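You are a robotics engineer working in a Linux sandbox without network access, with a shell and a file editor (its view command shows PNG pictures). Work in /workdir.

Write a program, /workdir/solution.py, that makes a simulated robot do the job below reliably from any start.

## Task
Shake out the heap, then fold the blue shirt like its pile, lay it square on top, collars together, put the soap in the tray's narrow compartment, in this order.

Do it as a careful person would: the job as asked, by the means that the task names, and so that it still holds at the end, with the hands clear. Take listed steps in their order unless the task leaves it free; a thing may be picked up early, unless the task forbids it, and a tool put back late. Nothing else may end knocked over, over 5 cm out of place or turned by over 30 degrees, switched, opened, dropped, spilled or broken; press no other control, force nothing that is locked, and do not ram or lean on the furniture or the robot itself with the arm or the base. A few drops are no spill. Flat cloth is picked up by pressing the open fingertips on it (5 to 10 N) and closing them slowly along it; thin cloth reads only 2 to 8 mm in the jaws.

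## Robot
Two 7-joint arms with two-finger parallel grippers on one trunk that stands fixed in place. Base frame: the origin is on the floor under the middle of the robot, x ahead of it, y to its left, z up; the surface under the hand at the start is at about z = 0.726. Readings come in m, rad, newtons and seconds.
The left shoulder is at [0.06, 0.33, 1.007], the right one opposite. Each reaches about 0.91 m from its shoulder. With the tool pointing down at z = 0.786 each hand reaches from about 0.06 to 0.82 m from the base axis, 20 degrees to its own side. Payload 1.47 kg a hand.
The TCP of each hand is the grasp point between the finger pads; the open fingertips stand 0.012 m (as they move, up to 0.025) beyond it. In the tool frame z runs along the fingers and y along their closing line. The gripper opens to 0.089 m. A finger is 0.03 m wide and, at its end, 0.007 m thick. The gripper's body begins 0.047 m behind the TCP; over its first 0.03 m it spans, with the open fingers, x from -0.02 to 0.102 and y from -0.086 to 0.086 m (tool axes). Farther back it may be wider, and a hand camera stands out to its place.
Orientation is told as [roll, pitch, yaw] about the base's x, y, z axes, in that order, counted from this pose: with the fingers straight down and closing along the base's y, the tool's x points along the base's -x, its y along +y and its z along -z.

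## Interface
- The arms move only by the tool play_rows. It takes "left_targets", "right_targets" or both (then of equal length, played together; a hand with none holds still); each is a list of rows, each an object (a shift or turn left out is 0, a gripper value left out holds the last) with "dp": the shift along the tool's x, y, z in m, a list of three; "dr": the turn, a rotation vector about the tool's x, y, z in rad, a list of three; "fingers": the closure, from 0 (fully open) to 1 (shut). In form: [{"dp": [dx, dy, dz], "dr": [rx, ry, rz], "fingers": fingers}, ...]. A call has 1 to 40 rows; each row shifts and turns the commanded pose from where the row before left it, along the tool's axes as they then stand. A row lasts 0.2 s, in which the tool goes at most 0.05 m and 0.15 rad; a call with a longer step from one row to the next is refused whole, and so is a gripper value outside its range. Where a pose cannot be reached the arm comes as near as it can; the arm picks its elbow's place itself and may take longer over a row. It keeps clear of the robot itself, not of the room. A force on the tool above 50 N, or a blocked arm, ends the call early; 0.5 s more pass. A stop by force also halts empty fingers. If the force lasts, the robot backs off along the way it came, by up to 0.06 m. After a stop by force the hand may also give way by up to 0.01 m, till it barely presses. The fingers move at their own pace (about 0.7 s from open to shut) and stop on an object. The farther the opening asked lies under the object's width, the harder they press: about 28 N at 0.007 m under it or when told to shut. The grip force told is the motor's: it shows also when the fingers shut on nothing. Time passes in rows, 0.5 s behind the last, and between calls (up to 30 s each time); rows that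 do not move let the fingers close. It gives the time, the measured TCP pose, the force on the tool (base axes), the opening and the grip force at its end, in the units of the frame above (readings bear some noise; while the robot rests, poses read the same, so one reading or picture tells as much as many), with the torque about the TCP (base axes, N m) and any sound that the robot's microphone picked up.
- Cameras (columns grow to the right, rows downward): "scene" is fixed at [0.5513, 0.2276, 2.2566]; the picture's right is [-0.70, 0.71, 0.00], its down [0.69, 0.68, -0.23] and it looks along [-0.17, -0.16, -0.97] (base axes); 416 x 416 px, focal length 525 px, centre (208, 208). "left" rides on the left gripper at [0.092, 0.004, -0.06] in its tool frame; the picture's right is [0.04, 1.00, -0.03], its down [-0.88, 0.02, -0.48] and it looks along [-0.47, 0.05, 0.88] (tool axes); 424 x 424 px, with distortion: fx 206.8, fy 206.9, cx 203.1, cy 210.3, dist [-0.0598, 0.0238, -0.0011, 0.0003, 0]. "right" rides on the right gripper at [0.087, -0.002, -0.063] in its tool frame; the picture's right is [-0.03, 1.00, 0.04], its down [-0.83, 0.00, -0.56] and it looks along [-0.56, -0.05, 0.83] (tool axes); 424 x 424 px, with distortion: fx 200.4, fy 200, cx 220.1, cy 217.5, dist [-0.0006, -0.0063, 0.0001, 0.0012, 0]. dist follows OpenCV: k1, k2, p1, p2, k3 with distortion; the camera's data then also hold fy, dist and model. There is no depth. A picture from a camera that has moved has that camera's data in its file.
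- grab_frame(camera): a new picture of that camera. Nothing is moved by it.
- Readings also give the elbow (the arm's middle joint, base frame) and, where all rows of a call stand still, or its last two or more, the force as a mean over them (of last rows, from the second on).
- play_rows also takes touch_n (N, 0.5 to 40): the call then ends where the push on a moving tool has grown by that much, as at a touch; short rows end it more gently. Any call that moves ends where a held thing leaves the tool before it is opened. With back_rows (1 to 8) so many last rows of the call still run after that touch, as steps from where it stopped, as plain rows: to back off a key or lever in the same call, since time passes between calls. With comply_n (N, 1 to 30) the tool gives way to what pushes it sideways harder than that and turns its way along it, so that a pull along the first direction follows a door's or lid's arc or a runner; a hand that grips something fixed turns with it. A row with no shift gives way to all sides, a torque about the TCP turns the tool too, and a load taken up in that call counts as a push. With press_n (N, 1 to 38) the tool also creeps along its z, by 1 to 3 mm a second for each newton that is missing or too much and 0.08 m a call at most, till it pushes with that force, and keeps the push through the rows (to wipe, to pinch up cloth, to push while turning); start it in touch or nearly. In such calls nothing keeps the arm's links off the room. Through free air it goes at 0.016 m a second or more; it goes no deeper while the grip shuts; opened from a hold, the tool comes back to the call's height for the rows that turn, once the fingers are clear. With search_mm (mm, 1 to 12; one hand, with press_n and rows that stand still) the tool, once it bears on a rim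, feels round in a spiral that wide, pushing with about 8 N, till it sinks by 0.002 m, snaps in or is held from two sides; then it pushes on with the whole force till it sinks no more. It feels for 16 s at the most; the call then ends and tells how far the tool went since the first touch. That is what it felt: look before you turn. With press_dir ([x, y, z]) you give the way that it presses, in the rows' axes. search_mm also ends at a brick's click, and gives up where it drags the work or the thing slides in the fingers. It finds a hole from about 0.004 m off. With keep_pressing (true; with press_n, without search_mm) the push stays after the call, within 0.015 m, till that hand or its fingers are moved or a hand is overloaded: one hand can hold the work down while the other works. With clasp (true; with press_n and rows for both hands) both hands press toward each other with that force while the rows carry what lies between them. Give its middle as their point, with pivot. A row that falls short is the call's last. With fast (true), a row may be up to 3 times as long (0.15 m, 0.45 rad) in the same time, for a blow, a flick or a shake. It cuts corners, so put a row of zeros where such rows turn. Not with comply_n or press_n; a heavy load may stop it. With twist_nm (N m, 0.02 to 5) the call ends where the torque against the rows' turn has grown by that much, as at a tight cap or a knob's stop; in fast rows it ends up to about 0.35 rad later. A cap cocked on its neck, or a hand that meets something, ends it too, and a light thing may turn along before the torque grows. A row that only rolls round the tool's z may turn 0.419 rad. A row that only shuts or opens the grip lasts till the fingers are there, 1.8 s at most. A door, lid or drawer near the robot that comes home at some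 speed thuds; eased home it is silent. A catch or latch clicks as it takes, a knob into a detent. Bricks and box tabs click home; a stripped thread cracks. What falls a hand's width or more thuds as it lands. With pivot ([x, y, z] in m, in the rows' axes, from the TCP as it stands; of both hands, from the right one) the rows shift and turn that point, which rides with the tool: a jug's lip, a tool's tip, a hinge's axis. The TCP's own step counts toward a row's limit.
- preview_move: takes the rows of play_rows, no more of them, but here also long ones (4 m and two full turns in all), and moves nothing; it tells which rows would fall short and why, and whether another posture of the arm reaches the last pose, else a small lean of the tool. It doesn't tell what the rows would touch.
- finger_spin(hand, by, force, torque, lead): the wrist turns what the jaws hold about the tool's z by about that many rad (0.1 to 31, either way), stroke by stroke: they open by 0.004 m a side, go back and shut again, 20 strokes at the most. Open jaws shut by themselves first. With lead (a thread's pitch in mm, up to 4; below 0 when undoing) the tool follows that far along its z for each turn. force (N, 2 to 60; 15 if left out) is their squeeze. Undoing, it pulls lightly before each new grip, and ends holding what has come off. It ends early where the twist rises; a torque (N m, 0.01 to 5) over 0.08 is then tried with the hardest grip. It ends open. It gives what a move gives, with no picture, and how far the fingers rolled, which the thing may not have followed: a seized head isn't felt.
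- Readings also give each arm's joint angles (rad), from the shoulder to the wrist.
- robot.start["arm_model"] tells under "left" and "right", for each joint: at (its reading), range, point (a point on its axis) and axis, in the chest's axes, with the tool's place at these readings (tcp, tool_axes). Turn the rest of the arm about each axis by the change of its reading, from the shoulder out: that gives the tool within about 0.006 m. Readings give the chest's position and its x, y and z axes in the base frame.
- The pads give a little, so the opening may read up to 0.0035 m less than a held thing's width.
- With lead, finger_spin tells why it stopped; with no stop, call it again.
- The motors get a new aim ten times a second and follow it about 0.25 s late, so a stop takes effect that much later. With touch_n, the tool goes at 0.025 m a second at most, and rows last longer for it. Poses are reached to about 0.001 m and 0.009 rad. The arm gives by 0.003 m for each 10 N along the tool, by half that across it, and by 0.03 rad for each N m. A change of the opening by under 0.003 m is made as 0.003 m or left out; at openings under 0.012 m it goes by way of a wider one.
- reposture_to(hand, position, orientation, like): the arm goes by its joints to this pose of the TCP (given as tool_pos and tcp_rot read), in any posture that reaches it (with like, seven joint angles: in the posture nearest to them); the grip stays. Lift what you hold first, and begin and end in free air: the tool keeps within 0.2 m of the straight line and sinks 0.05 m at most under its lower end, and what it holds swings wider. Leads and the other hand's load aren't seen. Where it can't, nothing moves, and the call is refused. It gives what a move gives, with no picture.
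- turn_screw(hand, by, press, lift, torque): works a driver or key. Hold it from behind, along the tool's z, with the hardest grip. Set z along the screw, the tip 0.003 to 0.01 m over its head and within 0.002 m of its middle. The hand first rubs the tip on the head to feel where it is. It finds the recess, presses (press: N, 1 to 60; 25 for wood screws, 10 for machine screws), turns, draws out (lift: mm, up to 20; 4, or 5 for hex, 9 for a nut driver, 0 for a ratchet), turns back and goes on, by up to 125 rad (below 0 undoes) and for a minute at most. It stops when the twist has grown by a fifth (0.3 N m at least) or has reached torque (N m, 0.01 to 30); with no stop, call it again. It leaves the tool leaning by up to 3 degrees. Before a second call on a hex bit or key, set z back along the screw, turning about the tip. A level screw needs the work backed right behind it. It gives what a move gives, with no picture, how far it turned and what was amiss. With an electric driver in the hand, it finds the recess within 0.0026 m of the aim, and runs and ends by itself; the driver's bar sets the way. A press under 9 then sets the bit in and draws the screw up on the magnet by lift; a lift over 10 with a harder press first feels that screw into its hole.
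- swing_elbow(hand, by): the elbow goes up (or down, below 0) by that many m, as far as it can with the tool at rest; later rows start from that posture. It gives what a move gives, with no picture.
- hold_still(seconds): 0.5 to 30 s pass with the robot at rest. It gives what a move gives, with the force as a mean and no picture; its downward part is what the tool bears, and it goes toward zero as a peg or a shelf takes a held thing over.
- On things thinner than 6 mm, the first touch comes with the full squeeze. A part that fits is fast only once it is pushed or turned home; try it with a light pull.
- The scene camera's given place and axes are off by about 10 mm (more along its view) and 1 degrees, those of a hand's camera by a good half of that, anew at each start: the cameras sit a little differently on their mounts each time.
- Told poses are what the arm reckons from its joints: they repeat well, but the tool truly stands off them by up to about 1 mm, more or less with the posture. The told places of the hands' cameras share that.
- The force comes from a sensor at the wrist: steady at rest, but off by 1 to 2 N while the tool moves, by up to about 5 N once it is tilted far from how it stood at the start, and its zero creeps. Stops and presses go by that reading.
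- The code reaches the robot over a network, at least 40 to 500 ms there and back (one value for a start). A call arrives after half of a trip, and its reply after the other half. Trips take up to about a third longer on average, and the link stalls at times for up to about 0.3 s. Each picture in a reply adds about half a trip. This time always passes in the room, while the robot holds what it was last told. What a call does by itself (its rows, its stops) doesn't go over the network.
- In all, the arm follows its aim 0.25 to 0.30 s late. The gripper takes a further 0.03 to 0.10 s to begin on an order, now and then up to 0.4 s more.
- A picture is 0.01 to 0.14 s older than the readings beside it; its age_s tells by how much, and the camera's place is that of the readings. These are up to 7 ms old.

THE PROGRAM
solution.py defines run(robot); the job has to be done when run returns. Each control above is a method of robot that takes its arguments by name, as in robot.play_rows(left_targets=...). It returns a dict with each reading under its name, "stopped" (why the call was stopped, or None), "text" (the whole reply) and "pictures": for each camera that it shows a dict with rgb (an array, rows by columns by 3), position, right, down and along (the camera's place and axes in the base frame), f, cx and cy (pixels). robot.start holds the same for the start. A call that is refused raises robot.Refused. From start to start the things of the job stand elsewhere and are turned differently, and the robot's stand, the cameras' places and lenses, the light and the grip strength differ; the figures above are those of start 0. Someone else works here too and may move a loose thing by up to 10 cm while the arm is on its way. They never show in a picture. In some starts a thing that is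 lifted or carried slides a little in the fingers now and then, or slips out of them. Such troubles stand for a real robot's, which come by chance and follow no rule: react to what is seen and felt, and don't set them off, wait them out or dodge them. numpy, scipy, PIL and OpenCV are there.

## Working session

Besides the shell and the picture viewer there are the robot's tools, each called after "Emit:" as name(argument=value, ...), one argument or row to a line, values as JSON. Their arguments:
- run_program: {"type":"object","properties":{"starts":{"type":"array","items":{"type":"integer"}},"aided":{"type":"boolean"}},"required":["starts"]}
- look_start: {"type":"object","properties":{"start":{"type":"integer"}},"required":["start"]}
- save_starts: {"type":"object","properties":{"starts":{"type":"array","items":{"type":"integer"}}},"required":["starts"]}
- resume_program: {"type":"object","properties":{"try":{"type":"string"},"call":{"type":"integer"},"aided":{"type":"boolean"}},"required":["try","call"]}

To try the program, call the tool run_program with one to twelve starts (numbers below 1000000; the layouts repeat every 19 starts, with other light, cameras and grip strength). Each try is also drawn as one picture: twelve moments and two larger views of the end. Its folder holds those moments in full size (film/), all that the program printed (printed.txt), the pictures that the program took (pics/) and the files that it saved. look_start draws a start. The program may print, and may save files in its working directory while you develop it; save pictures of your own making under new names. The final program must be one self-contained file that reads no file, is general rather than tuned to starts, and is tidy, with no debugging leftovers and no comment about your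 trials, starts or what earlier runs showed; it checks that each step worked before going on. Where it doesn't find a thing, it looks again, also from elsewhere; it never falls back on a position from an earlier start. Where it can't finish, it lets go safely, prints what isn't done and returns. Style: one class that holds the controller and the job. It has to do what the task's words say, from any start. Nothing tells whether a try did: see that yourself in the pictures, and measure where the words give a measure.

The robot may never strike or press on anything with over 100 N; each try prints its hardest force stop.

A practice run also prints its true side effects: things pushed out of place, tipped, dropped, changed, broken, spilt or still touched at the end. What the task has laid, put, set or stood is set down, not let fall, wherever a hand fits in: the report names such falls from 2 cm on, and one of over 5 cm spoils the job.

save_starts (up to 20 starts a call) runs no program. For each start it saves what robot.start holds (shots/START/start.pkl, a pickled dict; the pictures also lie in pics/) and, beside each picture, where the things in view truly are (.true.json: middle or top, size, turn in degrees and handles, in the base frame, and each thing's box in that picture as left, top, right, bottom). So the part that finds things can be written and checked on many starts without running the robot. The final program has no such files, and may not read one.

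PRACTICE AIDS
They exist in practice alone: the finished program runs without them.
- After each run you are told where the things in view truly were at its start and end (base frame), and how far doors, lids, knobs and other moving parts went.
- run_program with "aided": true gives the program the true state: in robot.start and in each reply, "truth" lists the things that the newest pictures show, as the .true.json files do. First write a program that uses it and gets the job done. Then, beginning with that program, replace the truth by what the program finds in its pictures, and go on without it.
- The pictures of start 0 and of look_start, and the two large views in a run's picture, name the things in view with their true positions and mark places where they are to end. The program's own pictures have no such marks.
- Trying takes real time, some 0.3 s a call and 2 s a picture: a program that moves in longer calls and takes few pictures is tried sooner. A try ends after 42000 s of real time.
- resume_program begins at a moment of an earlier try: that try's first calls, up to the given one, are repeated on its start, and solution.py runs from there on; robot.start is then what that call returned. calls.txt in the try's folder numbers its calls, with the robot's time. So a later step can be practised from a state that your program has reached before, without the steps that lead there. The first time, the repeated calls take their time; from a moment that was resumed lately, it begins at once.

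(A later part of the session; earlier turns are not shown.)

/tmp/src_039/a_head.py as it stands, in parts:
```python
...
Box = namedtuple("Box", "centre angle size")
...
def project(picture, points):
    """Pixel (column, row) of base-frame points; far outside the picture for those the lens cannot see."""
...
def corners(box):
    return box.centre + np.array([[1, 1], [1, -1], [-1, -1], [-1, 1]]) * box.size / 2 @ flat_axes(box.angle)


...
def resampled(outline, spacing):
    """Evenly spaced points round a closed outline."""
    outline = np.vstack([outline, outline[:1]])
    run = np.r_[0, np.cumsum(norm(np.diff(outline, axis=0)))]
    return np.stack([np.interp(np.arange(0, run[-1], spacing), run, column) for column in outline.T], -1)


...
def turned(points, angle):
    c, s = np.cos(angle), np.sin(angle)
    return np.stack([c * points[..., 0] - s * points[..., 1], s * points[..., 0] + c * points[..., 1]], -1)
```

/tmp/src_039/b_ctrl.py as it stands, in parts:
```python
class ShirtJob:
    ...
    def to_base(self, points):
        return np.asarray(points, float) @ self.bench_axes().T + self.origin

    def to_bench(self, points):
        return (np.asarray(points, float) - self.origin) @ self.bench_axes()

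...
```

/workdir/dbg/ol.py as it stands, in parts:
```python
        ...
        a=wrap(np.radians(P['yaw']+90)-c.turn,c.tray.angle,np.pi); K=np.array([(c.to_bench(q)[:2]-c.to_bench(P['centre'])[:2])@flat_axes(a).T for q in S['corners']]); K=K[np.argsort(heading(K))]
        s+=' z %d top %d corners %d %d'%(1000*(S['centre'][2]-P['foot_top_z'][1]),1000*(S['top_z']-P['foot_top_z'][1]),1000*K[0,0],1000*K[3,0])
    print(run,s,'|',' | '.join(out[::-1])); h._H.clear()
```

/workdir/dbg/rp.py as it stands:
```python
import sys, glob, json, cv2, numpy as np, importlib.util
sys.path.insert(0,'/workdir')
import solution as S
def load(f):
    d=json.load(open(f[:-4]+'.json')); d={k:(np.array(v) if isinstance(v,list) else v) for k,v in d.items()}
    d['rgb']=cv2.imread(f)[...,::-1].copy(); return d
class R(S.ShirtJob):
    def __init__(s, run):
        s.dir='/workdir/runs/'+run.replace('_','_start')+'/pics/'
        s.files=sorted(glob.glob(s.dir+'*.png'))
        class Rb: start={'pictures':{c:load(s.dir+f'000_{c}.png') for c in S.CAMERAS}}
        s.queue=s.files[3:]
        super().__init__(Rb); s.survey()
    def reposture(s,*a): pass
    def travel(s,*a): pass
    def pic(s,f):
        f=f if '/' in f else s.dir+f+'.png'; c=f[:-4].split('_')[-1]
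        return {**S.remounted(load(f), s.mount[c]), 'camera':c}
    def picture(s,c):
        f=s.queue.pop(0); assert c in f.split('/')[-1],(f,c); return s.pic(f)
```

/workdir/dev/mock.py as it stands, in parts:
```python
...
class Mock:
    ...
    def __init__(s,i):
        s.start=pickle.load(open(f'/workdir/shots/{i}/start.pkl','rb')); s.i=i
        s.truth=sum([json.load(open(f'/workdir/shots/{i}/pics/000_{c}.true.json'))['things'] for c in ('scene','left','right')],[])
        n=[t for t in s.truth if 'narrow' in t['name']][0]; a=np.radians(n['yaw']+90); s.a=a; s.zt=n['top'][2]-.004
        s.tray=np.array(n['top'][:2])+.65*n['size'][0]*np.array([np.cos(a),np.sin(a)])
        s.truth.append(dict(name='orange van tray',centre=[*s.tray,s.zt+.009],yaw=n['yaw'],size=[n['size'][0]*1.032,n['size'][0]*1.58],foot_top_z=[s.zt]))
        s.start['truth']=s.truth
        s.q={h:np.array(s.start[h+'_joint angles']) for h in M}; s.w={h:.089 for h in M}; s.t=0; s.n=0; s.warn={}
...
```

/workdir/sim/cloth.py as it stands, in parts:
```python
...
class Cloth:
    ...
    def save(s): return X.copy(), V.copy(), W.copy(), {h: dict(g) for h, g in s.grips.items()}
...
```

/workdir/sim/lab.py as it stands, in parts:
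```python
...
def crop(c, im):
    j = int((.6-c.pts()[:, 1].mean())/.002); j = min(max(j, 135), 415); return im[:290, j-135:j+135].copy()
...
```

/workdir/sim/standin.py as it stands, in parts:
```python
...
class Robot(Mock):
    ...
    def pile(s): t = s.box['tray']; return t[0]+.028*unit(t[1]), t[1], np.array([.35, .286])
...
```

View /workdir/dbg/t.png

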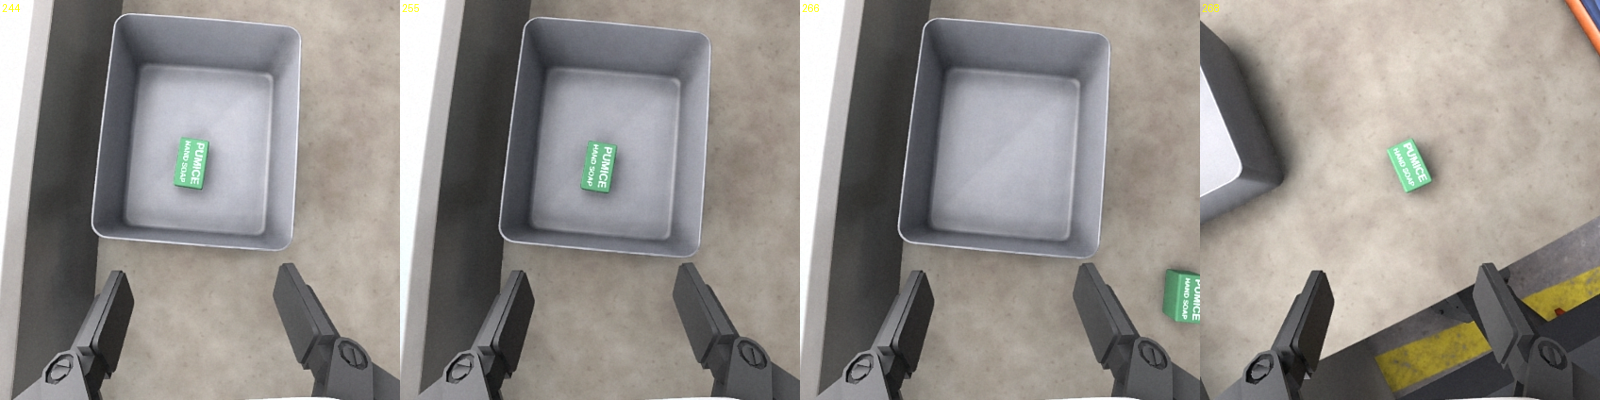

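```bash
cd /workdir; cat > dbg/endm.py <<'E'
import json,glob,numpy as np
def truth(n):
    T={}
    for f in glob.glob(f'/workdir/shots/{n}/pics/*.true.json'):
        d=json.load(open(f))
        for t in (d if isinstance(d,list) else d.get('things',d)):
            m=t['name']
            if m not in T or (m=='folded blue shirt' and t['centre'][2]>T[m]['centre'][2]): T[m]=t
    return T
def rot(p,a): a=np.radians(a); c,s=np.cos(a),np.sin(a); return np.array([c*p[0]-s*p[1],s*p[0]+c*p[1]])
def report(E):
  for n,(mid,neck,comp,cy) in E.items():
    T=truth(n)
    if 'folded blue shirt' not in T: print(n,'no pile truth'); continue
    C,P=T["tray's narrow compartment"],T['folded blue shirt']; d=cy-C['yaw']
    pc=np.array(comp)+rot(np.array(P['centre'][:2])-C['top'][:2],d); a=P['yaw']+90+d
    print(n,'size',P['size'],'z over comp %.3f'%(P['centre'][2]-C['top'][2]),'middle off',rot(mid-pc,-a).round(3),'neck',rot(neck-pc,-a).round(3))
if __name__=='__main__': report({276:([.534,-.63],[.704,-.642],[.324,-.596],-98),282:([.575,-.599],[.75,-.589],[.339,-.605],-88),283:([.654,-.474],[.843,-.467],[.434,-.485],-86),
284:([.494,-.612],[.678,-.614],[.267,-.609],-90),285:([.613,-.456],[.805,-.449],[.4,-.459],-87),286:([.602,-.58],[.785,-.57],[.39,-.585],-89),287:([.631,-.502],[.818,-.497],[.393,-.51],-87),
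288:([.6,-.479],[.782,-.513],[.393,-.463],-95),289:([.722,-.453],[.907,-.431],[.502,-.479],-84),290:([.473,-.614],[.653,-.636],[.254,-.597],-94),291:([.541,-.423],[.719,-.458],[.327,-.386],-100),292:([.598,-.535],[.768,-.547],[.367,-.516],-94)})
E
python3 dbg/endm.py
```

```text
276 no pile truth
282 size [0.286, 0.372, 0.02] z over comp 0.029 middle off [-0.005  0.004] neck [0.17  0.005]
283 no pile truth
284 size [0.286, 0.372, 0.02] z over comp 0.029 middle off [-0.014  0.   ] neck [ 0.17  -0.008]
285 no pile truth
286 size [0.286, 0.372, 0.02] z over comp 0.030 middle off [-0.018  0.005] neck [0.165 0.008]
287 no pile truth
288 size [0.286, 0.372, 0.02] z over comp 0.029 middle off [-0.016  0.004] neck [ 0.168 -0.02 ]
289 no pile truth
290 no pile truth
291 size [0.286, 0.372, 0.02] z over comp 0.029 middle off [-0.019  0.004] neck [ 0.162 -0.003]
292 no pile truth
```

```bash
cd /workdir/dbg; cat > pk5.py <<'E'
from rp import *
from endm import truth
import os
from PIL import Image, ImageDraw
def patch(c,p,centre,ang,half,h,n=600):
    g=np.linspace(half,-half,n); P=np.stack(np.meshgrid(g,g,indexing='ij'),-1)
    Q=centre+S.turned(P,ang); px=S.project(p,c.to_base(np.dstack([Q,np.full((n,n),h)]))).astype(np.float32)
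    f=lambda q:((half-S.turned(np.asarray(q)-centre,-ang))/(2*half)*(n-1))[...,::-1]
    return cv2.remap(np.ascontiguousarray(p['rgb']),px,None,cv2.INTER_CUBIC),f
ims=[]
for n,nm in ((284,'027_right'),(288,'026_right'),(291,'026_right')):
    c=R(f'039_{n}'); T=truth(n); P=T['folded blue shirt']; p=c.pic(nm)
    b=S.Box(c.to_bench(P['centre'])[:2],np.radians(P['yaw']+90)-c.turn,np.array([.372,.286]))
    print(n,'tray',c.tray.size.round(3),T['orange van tray']['size'],'pile',c.pile.size.round(3),'seen centre in true box',S.turned(c.pile.centre-b.centre,-b.angle).round(3),'tray off',S.turned(c.tray.centre-c.to_bench(T['orange van tray']['centre'])[:2],-b.angle).round(3),'top',c.to_bench([0,0,P['foot_top_z'][1]])[2].round(3))
    im,f=patch(c,p,b.centre,b.angle,.24,.04); im=Image.fromarray(im); d=ImageDraw.Draw(im)
    for bx,col in ((b,(255,255,0)),(c.pile,(255,0,0))):
        for q in f(S.resampled(S.corners(bx),.02)): d.ellipse([q[0]-1,q[1]-1,q[0]+1,q[1]+1],fill=col)
    ims.append(im)
out=Image.new('RGB',(1800,600))
for i,im in enumerate(ims): out.paste(im,(i*600,0))
out.save('t.png')
E
python3 pk5.py
```

```text
284 tray [0.497 0.323] [0.323, 0.494, 0.018] pile [0.347 0.282] seen centre in true box [-0.006  0.001] tray off [ 0.    -0.002] top 0.043
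288 tray [0.46  0.299] [0.298, 0.457, 0.017] pile [0.347 0.286] seen centre in true box [-0.007 -0.001] tray off [-0.001 -0.001] top 0.042
291 tray [0.489 0.32 ] [0.316, 0.483, 0.018] pile [0.349 0.287] seen centre in true box [-0.008 -0.001] tray off [-0.002 -0.002] top 0.044
```

View /workdir/dbg/t.png

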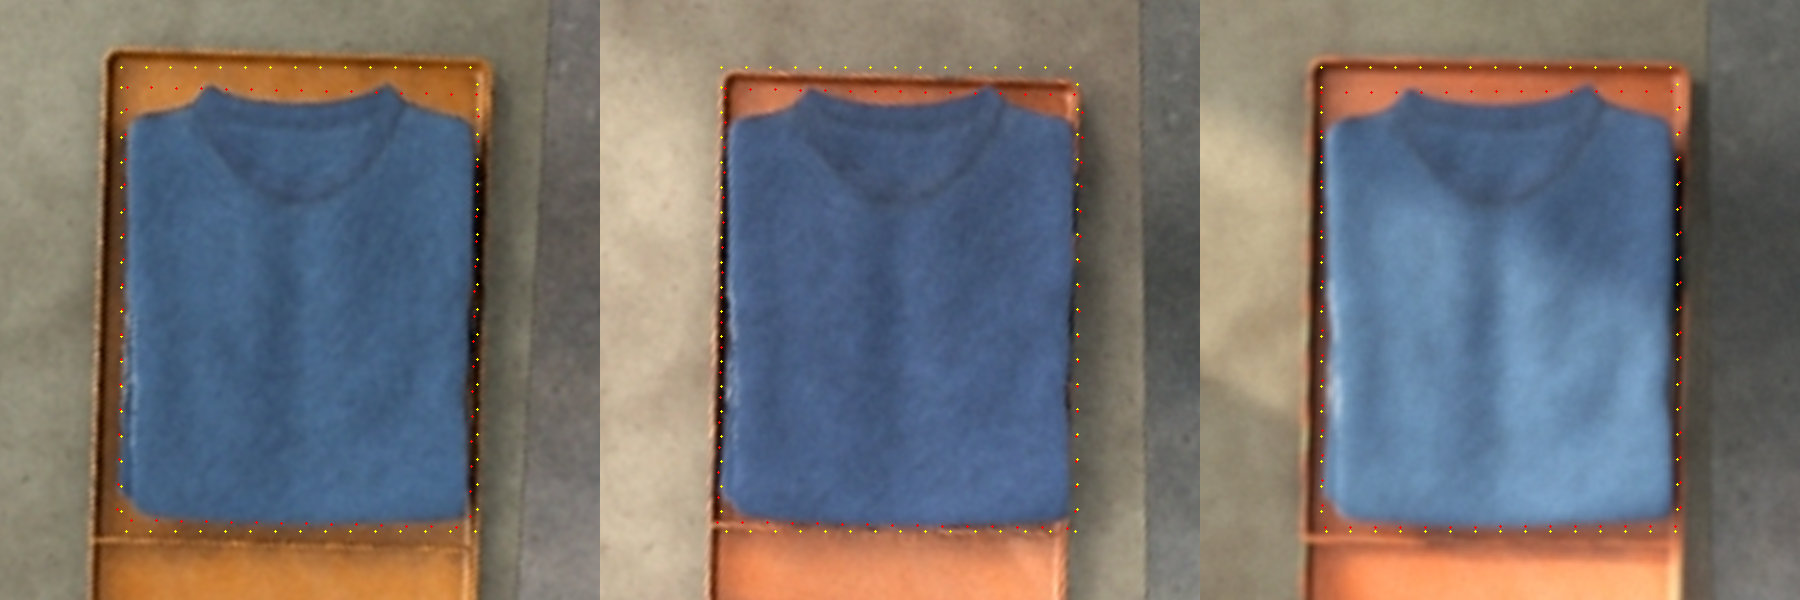

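```bash
cd /workdir; cmp solution.py /tmp/final_039.py && echo same
```

```text
same
```

Emit:
run_program(
  starts=[293,294,295,296,297,298,299,300,301,302,303,304],
)

```text
start 293: the program ran to its end; ended at 505 s after 261 calls; force stops 0; side effects: none; picture: runs/041_start293/film.png
truly, at the start (base frame, m): blue shirt middle [0.528, -0.054, 0.782], its own corners (two of the hem, then the upper outer ends) [[0.621, -0.048, 0.742], [0.517, -0.072, 0.74], [0.611, 0.069, 0.75], [0.595, -0.114, 0.739]], the middle of its top edge [0.419, -0.02, 0.743], 12% lying open; soap middle [0.417, 0.374, 0.751], turned 38.0 degrees; tray's narrow compartment top [0.342, -0.49, 0.742], turned -94.0 degrees; folded blue shirt middle [0.579, -0.511, 0.772], turned -93.0 degrees; orange van tray middle [0.542, -0.504, 0.747], turned -94.0 degrees
truly, at the end (base frame, m): blue shirt middle [0.566, -0.503, 0.793], its own corners (two of the hem, then the upper outer ends) [[0.707, -0.477, 0.785], [0.696, -0.534, 0.783], [0.627, -0.439, 0.782], [0.609, -0.561, 0.792]], the middle of its top edge [0.745, -0.504, 0.783], 28% lying open; soap middle [0.333, -0.522, 0.755], turned -92.0 degrees; tray's narrow compartment top [0.337, -0.49, 0.742], turned -92.0 degrees

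start 294: the program ran to its end; ended at 558 s after 282 calls; force stops 0; side effects: none; picture: runs/041_start294/film.png
truly, at the start (base frame, m): blue shirt middle [0.495, -0.041, 0.777], its own corners (two of the hem, then the upper outer ends) [[0.401, -0.041, 0.737], [0.507, -0.023, 0.735], [0.405, -0.159, 0.745], [0.431, 0.024, 0.735]], the middle of its top edge [0.601, -0.08, 0.738], 12% lying open; soap middle [0.439, 0.245, 0.748], turned 100.0 degrees; tray's narrow compartment top [0.334, -0.543, 0.738], turned -95.0 degrees; folded blue shirt middle [0.572, -0.569, 0.767], turned -94.0 degrees; orange van tray middle [0.535, -0.562, 0.743], turned -95.0 degrees; folded blue shirt middle [0.589, -0.567, 0.747], turned -97.0 degrees
truly, at the end (base frame, m): blue shirt middle [0.552, -0.569, 0.788], its own corners (two of the hem, then the upper outer ends) [[0.677, -0.564, 0.778], [0.687, -0.616, 0.778], [0.598, -0.512, 0.789], [0.594, -0.627, 0.778]], the middle of its top edge [0.731, -0.601, 0.779], 28% lying open; soap middle [0.328, -0.583, 0.752], turned 84.0 degrees; tray's narrow compartment top [0.333, -0.548, 0.738], turned -97.0 degrees

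start 295: the program ran to its end; ended at 642 s after 321 calls; force stops 0; side effects: none; picture: runs/041_start295/film.png
truly, at the start (base frame, m): blue shirt middle [0.528, -0.152, 0.781], its own corners (two of the hem, then the upper outer ends) [[0.44, -0.124, 0.739], [0.571, -0.115, 0.743], [0.553, -0.225, 0.738], [0.483, -0.058, 0.738]], the middle of its top edge [0.613, -0.263, 0.744], 12% lying open; soap middle [0.453, 0.197, 0.75], turned -128.0 degrees; tray's narrow compartment top [0.325, -0.591, 0.741], turned -98.0 degrees
truly, at the end (base frame, m): blue shirt middle [0.545, -0.622, 0.792], its own corners (two of the hem, then the upper outer ends) [[0.674, -0.595, 0.795], [0.677, -0.666, 0.781], [0.597, -0.558, 0.781], [0.577, -0.663, 0.789]], the middle of its top edge [0.719, -0.645, 0.782], 27% lying open; soap middle [0.321, -0.622, 0.754], turned -97.0 degrees; tray's narrow compartment top [0.324, -0.591, 0.741], turned -97.0 degrees

start 296: the program ran to its end; ended at 617 s after 303 calls; force stops 0; side effects: none; picture: runs/041_start296/film.png
truly, at the start (base frame, m): blue shirt middle [0.473, -0.025, 0.783], its own corners (two of the hem, then the upper outer ends) [[0.566, -0.022, 0.742], [0.461, -0.042, 0.741], [0.56, 0.096, 0.751], [0.538, -0.087, 0.74]], the middle of its top edge [0.366, 0.012, 0.743], 12% lying open; soap middle [0.353, 0.402, 0.752], turned 99.0 degrees; tray's narrow compartment top [0.282, -0.492, 0.743], turned -88.0 degrees; folded blue shirt middle [0.52, -0.487, 0.772], turned -87.0 degrees; folded blue shirt middle [0.536, -0.476, 0.752], turned -89.0 degrees; orange van tray middle [0.483, -0.485, 0.748], turned -88.0 degrees; washing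 basket middle [0.58, 0.396, 0.78], turned -8.0 degrees
truly, at the end (base frame, m): blue shirt middle [0.508, -0.47, 0.794], its own corners (two of the hem, then the upper outer ends) [[0.646, -0.401, 0.787], [0.641, -0.478, 0.786], [0.561, -0.398, 0.783], [0.535, -0.487, 0.792]], the middle of its top edge [0.693, -0.455, 0.784], 27% lying open; soap middle [0.28, -0.522, 0.755], turned 95.0 degrees; tray's narrow compartment top [0.278, -0.489, 0.743], turned -85.0 degrees

start 297: the program ran to its end; ended at 565 s after 286 calls; force stops 0; side effects: none; picture: runs/041_start297/film.png
truly, at the start (base frame, m): blue shirt middle [0.559, 0.079, 0.761], its own corners (two of the hem, then the upper outer ends) [[0.506, 0.109, 0.741], [0.58, 0.108, 0.73], [0.489, -0.063, 0.729], [0.518, 0.12, 0.729]], the middle of its top edge [0.691, 0.026, 0.732], 15% lying open; soap middle [0.461, 0.34, 0.742], turned 52.0 degrees; tray's narrow compartment top [0.382, -0.425, 0.732], turned -94.0 degrees
truly, at the end (base frame, m): blue shirt middle [0.613, -0.45, 0.783], its own corners (two of the hem, then the upper outer ends) [[0.746, -0.436, 0.773], [0.765, -0.497, 0.782], [0.651, -0.41, 0.78], [0.654, -0.517, 0.773]], the middle of its top edge [0.791, -0.458, 0.773], 28% lying open; soap middle [0.378, -0.463, 0.746], turned 85.0 degrees; tray's narrow compartment top [0.385, -0.429, 0.732], turned -95.0 degrees

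start 298: the program ran to its end; ended at 665 s after 284 calls; force stops 0; side effects: none; picture: runs/041_start298/film.png
truly, at the start (base frame, m): blue shirt middle [0.547, 0.013, 0.775], its own corners (two of the hem, then the upper outer ends) [[0.455, -0.006, 0.734], [0.555, 0.032, 0.733], [0.482, -0.121, 0.743], [0.472, 0.064, 0.732]], the middle of its top edge [0.659, -0.005, 0.735], 12% lying open; soap middle [0.373, 0.371, 0.745], turned -24.0 degrees; tray's narrow compartment top [0.466, -0.513, 0.735], turned -81.0 degrees; washing basket middle [0.68, 0.39, 0.776], turned 14.0 degrees
truly, at the end (base frame, m): blue shirt middle [0.673, -0.484, 0.786], its own corners (two of the hem, then the upper outer ends) [[0.792, -0.438, 0.776], [0.807, -0.494, 0.776], [0.717, -0.446, 0.782], [0.719, -0.528, 0.775]], the middle of its top edge [0.855, -0.45, 0.776], 29% lying open; soap middle [0.459, -0.54, 0.749], turned -82.0 degrees; tray's narrow compartment top [0.46, -0.511, 0.735], turned -81.0 degrees

start 299: the program ran to its end; ended at 673 s after 297 calls; force stops 0; side effects: none; picture: runs/041_start299/film.png
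truly, at the start (base frame, m): blue shirt middle [0.502, -0.161, 0.765], its own corners (two of the hem, then the upper outer ends) [[0.595, -0.155, 0.725], [0.491, -0.179, 0.723], [0.585, -0.038, 0.733], [0.569, -0.221, 0.722]], the middle of its top edge [0.393, -0.127, 0.726], 12% lying open; soap middle [0.339, 0.229, 0.734], turned -178.0 degrees; tray's narrow compartment top [0.33, -0.64, 0.725], turned -88.0 degrees; folded blue shirt middle [0.552, -0.637, 0.755], turned -87.0 degrees; folded blue shirt middle [0.567, -0.628, 0.734], turned -89.0 degrees; orange van tray middle [0.518, -0.634, 0.73], turned -88.0 degrees
truly, at the end (base frame, m): blue shirt middle [0.53, -0.637, 0.774], its own corners (two of the hem, then the upper outer ends) [[0.654, -0.58, 0.766], [0.672, -0.648, 0.766], [0.585, -0.572, 0.779], [0.542, -0.682, 0.765]], the middle of its top edge [0.711, -0.633, 0.766], 29% lying open; soap middle [0.33, -0.684, 0.737], turned 92.0 degrees; tray's narrow compartment top [0.328, -0.646, 0.725], turned -88.0 degrees

start 300: the program ran to its end; ended at 1005 s after 476 calls; force stops 0; side effects: none; picture: runs/041_start300/film.png
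truly, at the start (base frame, m): blue shirt middle [0.498, -0.016, 0.764], its own corners (two of the hem, then the upper outer ends) [[0.41, -0.032, 0.726], [0.532, -0.028, 0.725], [0.48, -0.176, 0.73], [0.438, 0.034, 0.725]], the middle of its top edge [0.613, -0.063, 0.728], 13% lying open; soap middle [0.388, 0.294, 0.738], turned -168.0 degrees; tray's narrow compartment top [0.341, -0.521, 0.728], turned -94.0 degrees; folded blue shirt middle [0.59, -0.541, 0.758], turned -93.0 degrees; orange van tray middle [0.551, -0.535, 0.734], turned -94.0 degrees; folded blue shirt middle [0.607, -0.539, 0.737], turned -95.0 degrees; washing basket middle [0.706, 0.303, 0.765], turned -2.0 degrees
truly, at the end (base frame, m): blue shirt middle [0.571, -0.543, 0.778], its own corners (two of the hem, then the upper outer ends) [[0.709, -0.509, 0.769], [0.697, -0.578, 0.781], [0.622, -0.471, 0.777], [0.59, -0.593, 0.769]], the middle of its top edge [0.746, -0.568, 0.769], 28% lying open; soap middle [0.34, -0.561, 0.742], turned 86.0 degrees; tray's narrow compartment top [0.343, -0.525, 0.728], turned -95.0 degrees

start 301: the program ran to its end; ended at 542 s after 266 calls; force stops 0; side effects: none; picture: runs/041_start301/film.png
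truly, at the start (base frame, m): blue shirt middle [0.472, -0.103, 0.774], its own corners (two of the hem, then the upper outer ends) [[0.379, -0.109, 0.734], [0.483, -0.085, 0.732], [0.39, -0.226, 0.742], [0.405, -0.043, 0.731]], the middle of its top edge [0.581, -0.136, 0.735], 12% lying open; soap middle [0.359, 0.197, 0.743], turned 148.0 degrees; tray's narrow compartment top [0.341, -0.603, 0.735], turned -89.0 degrees; folded blue shirt middle [0.582, -0.605, 0.764], turned -88.0 degrees; folded blue shirt middle [0.597, -0.598, 0.744], turned -91.0 degrees; orange van tray middle [0.544, -0.601, 0.74], turned -89.0 degrees; washing basket middle [0.648, 0.281, 0.771], turned 3.0 degrees
truly, at the end (base frame, m): blue shirt middle [0.563, -0.609, 0.785], its own corners (two of the hem, then the upper outer ends) [[0.685, -0.571, 0.775], [0.704, -0.629, 0.777], [0.608, -0.542, 0.783], [0.606, -0.666, 0.775]], the middle of its top edge [0.746, -0.61, 0.775], 28% lying open; soap middle [0.338, -0.64, 0.747], turned 90.0 degrees; tray's narrow compartment top [0.34, -0.607, 0.735], turned -90.0 degrees

start 302: the program ran to its end; ended at 1705 s after 771 calls; force stops 0; side effects: none; picture: runs/041_start302/film.png
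truly, at the start (base frame, m): blue shirt middle [0.595, -0.005, 0.765], its own corners (two of the hem, then the upper outer ends) [[0.687, 0.005, 0.724], [0.585, -0.024, 0.722], [0.671, 0.122, 0.733], [0.664, -0.062, 0.722]], the middle of its top edge [0.484, 0.023, 0.725], 12% lying open; soap middle [0.401, 0.412, 0.735], turned -56.0 degrees; tray's narrow compartment top [0.438, -0.48, 0.725], turned -85.0 degrees; washing basket middle [0.706, 0.37, 0.76], turned -6.0 degrees
truly, at the end (base frame, m): blue shirt middle [0.672, -0.453, 0.775], its own corners (two of the hem, then the upper outer ends) [[0.807, -0.377, 0.77], [0.809, -0.471, 0.769], [0.728, -0.374, 0.765], [0.705, -0.477, 0.773]], the middle of its top edge [0.853, -0.437, 0.766], 28% lying open; soap middle [0.437, -0.513, 0.739], turned -83.0 degrees; tray's narrow compartment top [0.437, -0.48, 0.725], turned -83.0 degrees

start 303: the program ran to its end; ended at 591 s after 278 calls; force stops 0; side effects: none; picture: runs/041_start303/film.png
truly, at the start (base frame, m): blue shirt middle [0.457, -0.157, 0.773], its own corners (two of the hem, then the upper outer ends) [[0.551, -0.151, 0.732], [0.446, -0.175, 0.731], [0.54, -0.034, 0.741], [0.524, -0.218, 0.73]], the middle of its top edge [0.349, -0.123, 0.733], 12% lying open; soap middle [0.298, 0.275, 0.742], turned -123.0 degrees; tray's narrow compartment top [0.266, -0.607, 0.733], turned -90.0 degrees; folded blue shirt middle [0.507, -0.61, 0.762], turned -88.0 degrees; orange van tray middle [0.469, -0.606, 0.738], turned -90.0 degrees; folded blue shirt middle [0.523, -0.603, 0.742], turned -91.0 degrees; washing basket middle [0.597, 0.243, 0.77], turned -3.0 degrees
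truly, at the end (base frame, m): blue shirt middle [0.488, -0.613, 0.783], its own corners (two of the hem, then the upper outer ends) [[0.61, -0.575, 0.775], [0.624, -0.642, 0.783], [0.535, -0.564, 0.782], [0.524, -0.67, 0.774]], the middle of its top edge [0.672, -0.615, 0.774], 28% lying open; soap middle [0.262, -0.64, 0.746], turned -90.0 degrees; tray's narrow compartment top [0.265, -0.609, 0.733], turned -90.0 degrees

start 304: the program ran to its end; ended at 514 s after 255 calls; force stops 0; side effects: none; picture: runs/041_start304/film.png
truly, at the start (base frame, m): blue shirt middle [0.577, -0.004, 0.77], its own corners (two of the hem, then the upper outer ends) [[0.67, 0.004, 0.729], [0.567, -0.022, 0.728], [0.657, 0.121, 0.738], [0.646, -0.063, 0.727]], the middle of its top edge [0.468, 0.027, 0.73], 12% lying open; soap middle [0.46, 0.447, 0.739], turned -130.0 degrees; tray's narrow compartment top [0.403, -0.457, 0.73], turned -88.0 degrees; washing basket middle [0.681, 0.368, 0.772], turned 1.0 degrees
truly, at the end (base frame, m): blue shirt middle [0.625, -0.448, 0.78], its own corners (two of the hem, then the upper outer ends) [[0.765, -0.424, 0.771], [0.766, -0.493, 0.771], [0.66, -0.388, 0.77], [0.679, -0.493, 0.778]], the middle of its top edge [0.804, -0.445, 0.771], 28% lying open; soap middle [0.405, -0.49, 0.743], turned 94.0 degrees; tray's narrow compartment top [0.403, -0.457, 0.73], turned -87.0 degrees
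```

```bash
cd /workdir; cmp solution.py /tmp/final_039.py && echo same; cat runs/041_*/printed.txt; cd dbg; python3 pk3.py $(for n in $(seq 293 304); do echo 041_$n; done); cd ..; python3 - <<'E'
from PIL import Image, ImageDraw
out=Image.new('RGB',(1440,1080))
for i,n in enumerate(range(293,305)):
    im=Image.open(f'runs/041_start{n}/film.png').convert('RGB').crop((760,600,1160,1000)).crop((80,30,320,270)).resize((360,360),Image.LANCZOS)
    ImageDraw.Draw(im).text((2,2),str(n),fill=(255,255,0))
    out.paste(im,((i%4)*360,(i//4)*360))
out.save('dbg/t2.png')
E
for n in $(seq 293 304); do echo -n "$n: "; ls runs/041_start$n/pics | grep png | tail -n +16 | tr '\n' ' ' | sed 's/\.png//g; s/_left/L/g; s/_right/R/g'; echo; done
```

```text
same
041_293 227_right pile [0.351 0.276] over far/left [ 0.016 -0.001] near/right [-0.004  0.004] out 0 groove 0.029
041_294 252_right pile [0.354 0.278] over far/left [0.007 0.012] near/right [-0.004 -0.003] out 0 groove 0.039
041_295 282_right pile [0.353 0.277] over far/left [ 0.01  -0.001] near/right [-0.001  0.005] out 0 groove 0.025
041_296 274_right pile [0.354 0.278] over far/left [0.015 0.001] near/right [-0.005 -0.001] out 0 groove 0.027
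041_297 240_right pile [0.354 0.275] over far/left [-0.006  0.007] near/right [ 0.007 -0.002] out 0 groove 0.021
041_298 257_right pile [0.352 0.278] over far/left [0.01  0.005] near/right [0.008 0.015] out 0 groove 0.024
041_299 248_right pile [0.35  0.278] over far/left [0.008 0.02 ] near/right [0.001 0.005] out 1 groove 0.040
041_300 243_right pile [0.351 0.275] over far/left [0.008 0.011] near/right [-0.005  0.001] out 0 groove 0.143
041_300 445_right pile [0.351 0.276] over far/left [0.003 0.012] near/right [ 0.001 -0.001] out 0 groove 0.024
041_301 225_right pile [0.354 0.277] over far/left [0.008 0.001] near/right [0.001 0.002] out 0 groove 0.019
041_302 399_right pile [0.353 0.278] over far/left [0.008 0.039] near/right [ 0.002 -0.005] out 174 groove 0.124
041_302 765_right pile [0.353 0.28 ] over far/left [0.016 0.003] near/right [-0.008  0.001] out 0 groove 0.028
041_303 248_right pile [0.353 0.277] over far/left [0.01  0.003] near/right [-0.001  0.001] out 0 groove 0.012
041_304 222_right pile [0.35  0.278] over far/left [0.012 0.006] near/right [-0.004  0.006] out 0 groove 0.018
293: 030L 032L 044L 046L 048L 051L 064L 066L 069L 080L 082L 090L 101L 111R 129L 145L 147L 165L 179L 180L 181R 190R 191L 227R 229R 231R 240R 242L 244L 254L 256L 258L 269L 271R 273R 284R 288L 290L 299L 301L 
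294: 030L 032L 044L 046L 049L 051L 064L 066L 069L 080L 083L 091L 102L 125L 145L 148R 168L 170R 191L 205L 206L 207R 216R 217L 252R 254R 256R 265R 267L 269L 279L 281L 283L 294L 296R 298R 309R 312L 314L 323L 326L 
295: 031L 033L 044L 047L 049L 063L 065L 068L 079L 081L 089L 099L 102L 121L 133L 151L 168L 185L 187L 204L 206L 221L 234L 235L 236R 245R 246L 282R 284R 286R 295R 297L 299L 308L 311L 313L 323L 334L 336R 338R 349R 352L 354L 364L 366L 
296: 031L 033L 045L 047L 049L 052L 065L 067L 070L 081L 084L 091L 103R 121L 138L 149R 166L 181L 183L 199L 201L 216L 227L 228L 229R 238R 239L 274R 276R 278R 287R 289L 291L 300L 302L 304L 315L 318R 321R 331R 334L 336L 346L 348L 
297: 030L 032L 044L 046L 048L 062L 064L 067L 078L 080L 088L 099L 116L 135L 138R 156L 158R 176L 192L 193L 194R 203R 204L 240R 242R 244R 253R 255L 257L 266L 269L 271L 282L 284R 286R 298R 300R 311R 314L 316L 325L 327L 
298: 031L 033L 045L 047L 050L 053L 066L 068L 082L 084L 087L 098L 100L 108L 119L 138L 156L 158R 176L 178R 195L 209L 210L 211R 220R 221L 257R 259R 261R 270R 272L 274L 283L 286L 288L 299L 301R 303R 314R 317L 319L 328L 330L 
299: 033L 036L 048L 050L 053L 066L 069L 071L 083L 085L 093L 104L 115L 134L 151L 153R 170L 172R 187L 201L 202L 203R 212R 213L 248R 250R 252R 261R 263L 265L 274L 276L 279L 289L 299L 301L 312L 314R 316R 327R 330L 332L 341L 344L 
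300: 031L 033L 045L 047L 049L 061L 064L 077L 079L 081L 093L 095L 103L 113L 132L 147L 149R 165L 167R 182L 196L 197L 198R 207R 208L 243R 247L 248R 249_scene 261R 270R 271L 279R 296L 312L 329L 339L 356L 371L 373R 387L 400L 401L 402R 410R 411L 445R 447R 449R 457R 459L 461L 471L 473L 475L 485L 487R 489R 501R 503R 513R 516L 518L 528L 530L 
301: 032L 035L 037L 050L 052L 055L 067L 069L 077L 089L 107L 123L 126R 142L 144R 162L 177L 178L 179R 188R 189L 225R 227R 229R 238R 240L 242L 252L 254L 256L 267L 278L 289L 291R 293R 304R 307L 309L 
302: 030L 032L 043L 046L 048L 051L 064L 066L 069L 081L 083L 091L 102R 121L 139L 141L 158L 171L 174L 184L 202L 217L 228R 247L 264L 274L 291L 305L 307R 325L 327R 341L 353L 354L 355R 363R 364L 399R 403L 404R 405_scene 416R 425R 426L 434R 451L 465L 474R 491L 507L 509L 525L 527L 541L 553L 556L 565R 581L 595L 597L 613L 615L 631L 633L 647L 649L 658R 674L 689L 691L 708L 718L 719L 720R 728R 729L 765R 767R 769R 778R 780L 782L 791L 793L 795L 805L 807R 809R 819R 822L 824L 834L 836L 
303: 032L 034L 046L 048L 050L 053L 065L 067L 081L 083L 085L 096L 099L 106L 117L 135L 152L 154R 169L 172R 187L 201L 202L 203R 212R 213L 248R 251R 253R 262R 264L 266L 275L 277L 280L 290L 293R 295R 305R 309L 311L 320L 322L 
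304: 032L 035L 046L 048L 051L 053L 066L 068L 071L 082L 085L 092L 104R 122L 143L 145L 161L 173L 174L 176R 185R 186L 222R 224R 227R 236R 238L 240L 249L 251L 254L 265L 267R 269R 280R 283L 285L 295L 297L 
```

View /workdir/dbg/t.png

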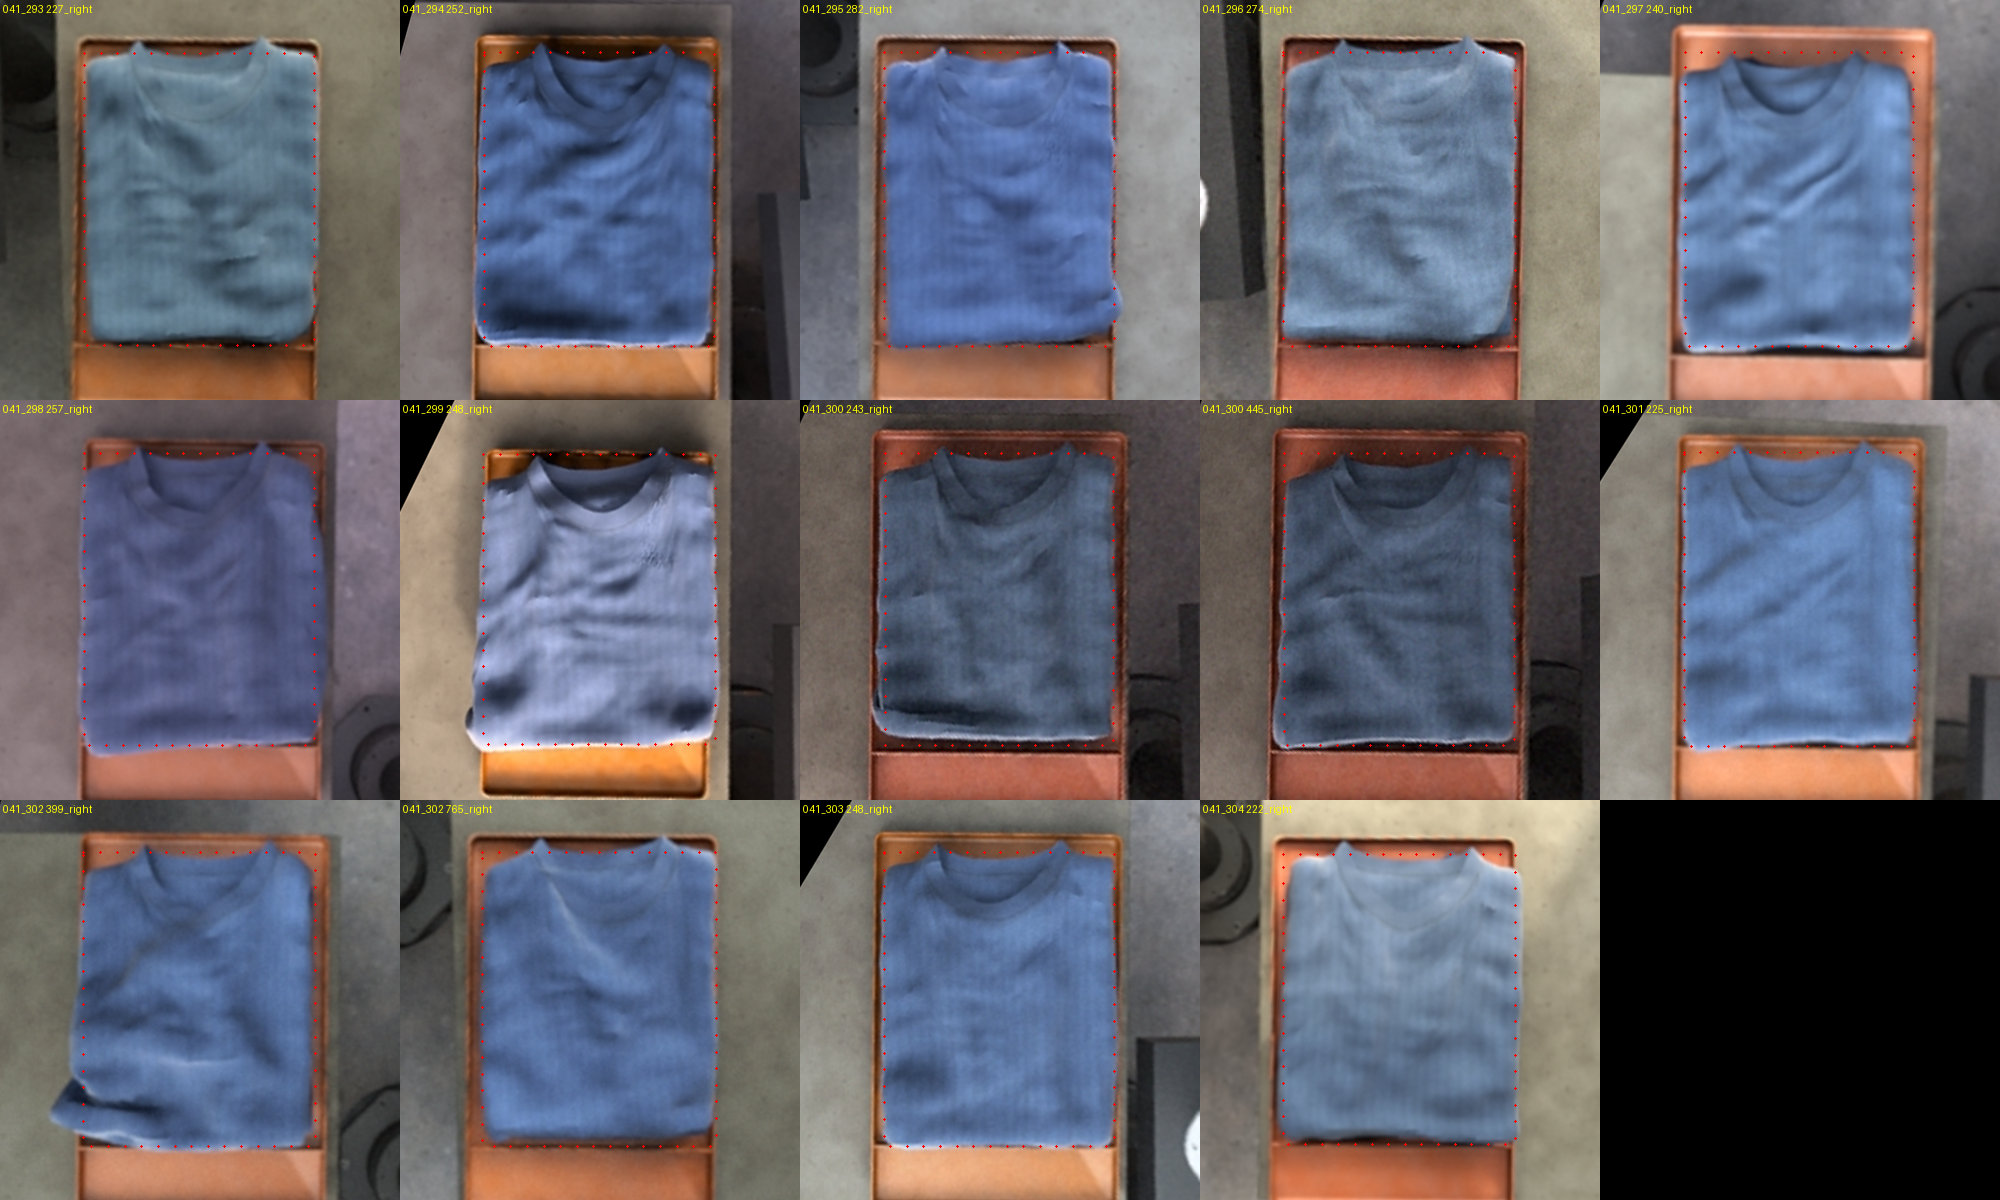

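View /workdir/dbg/t2.png

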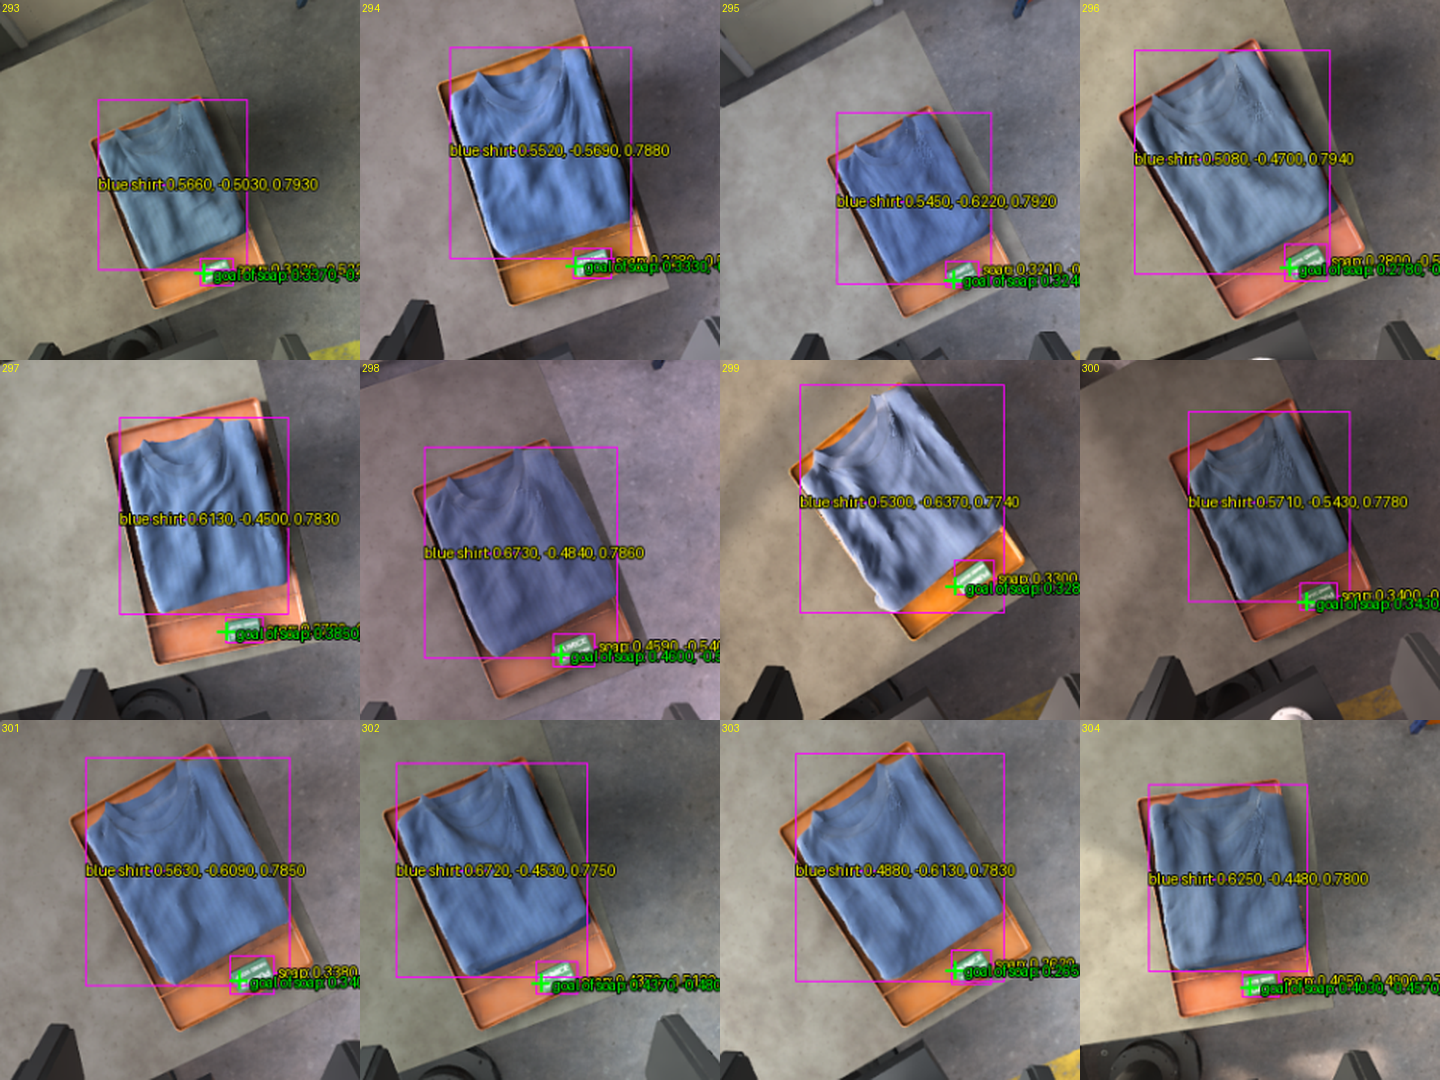

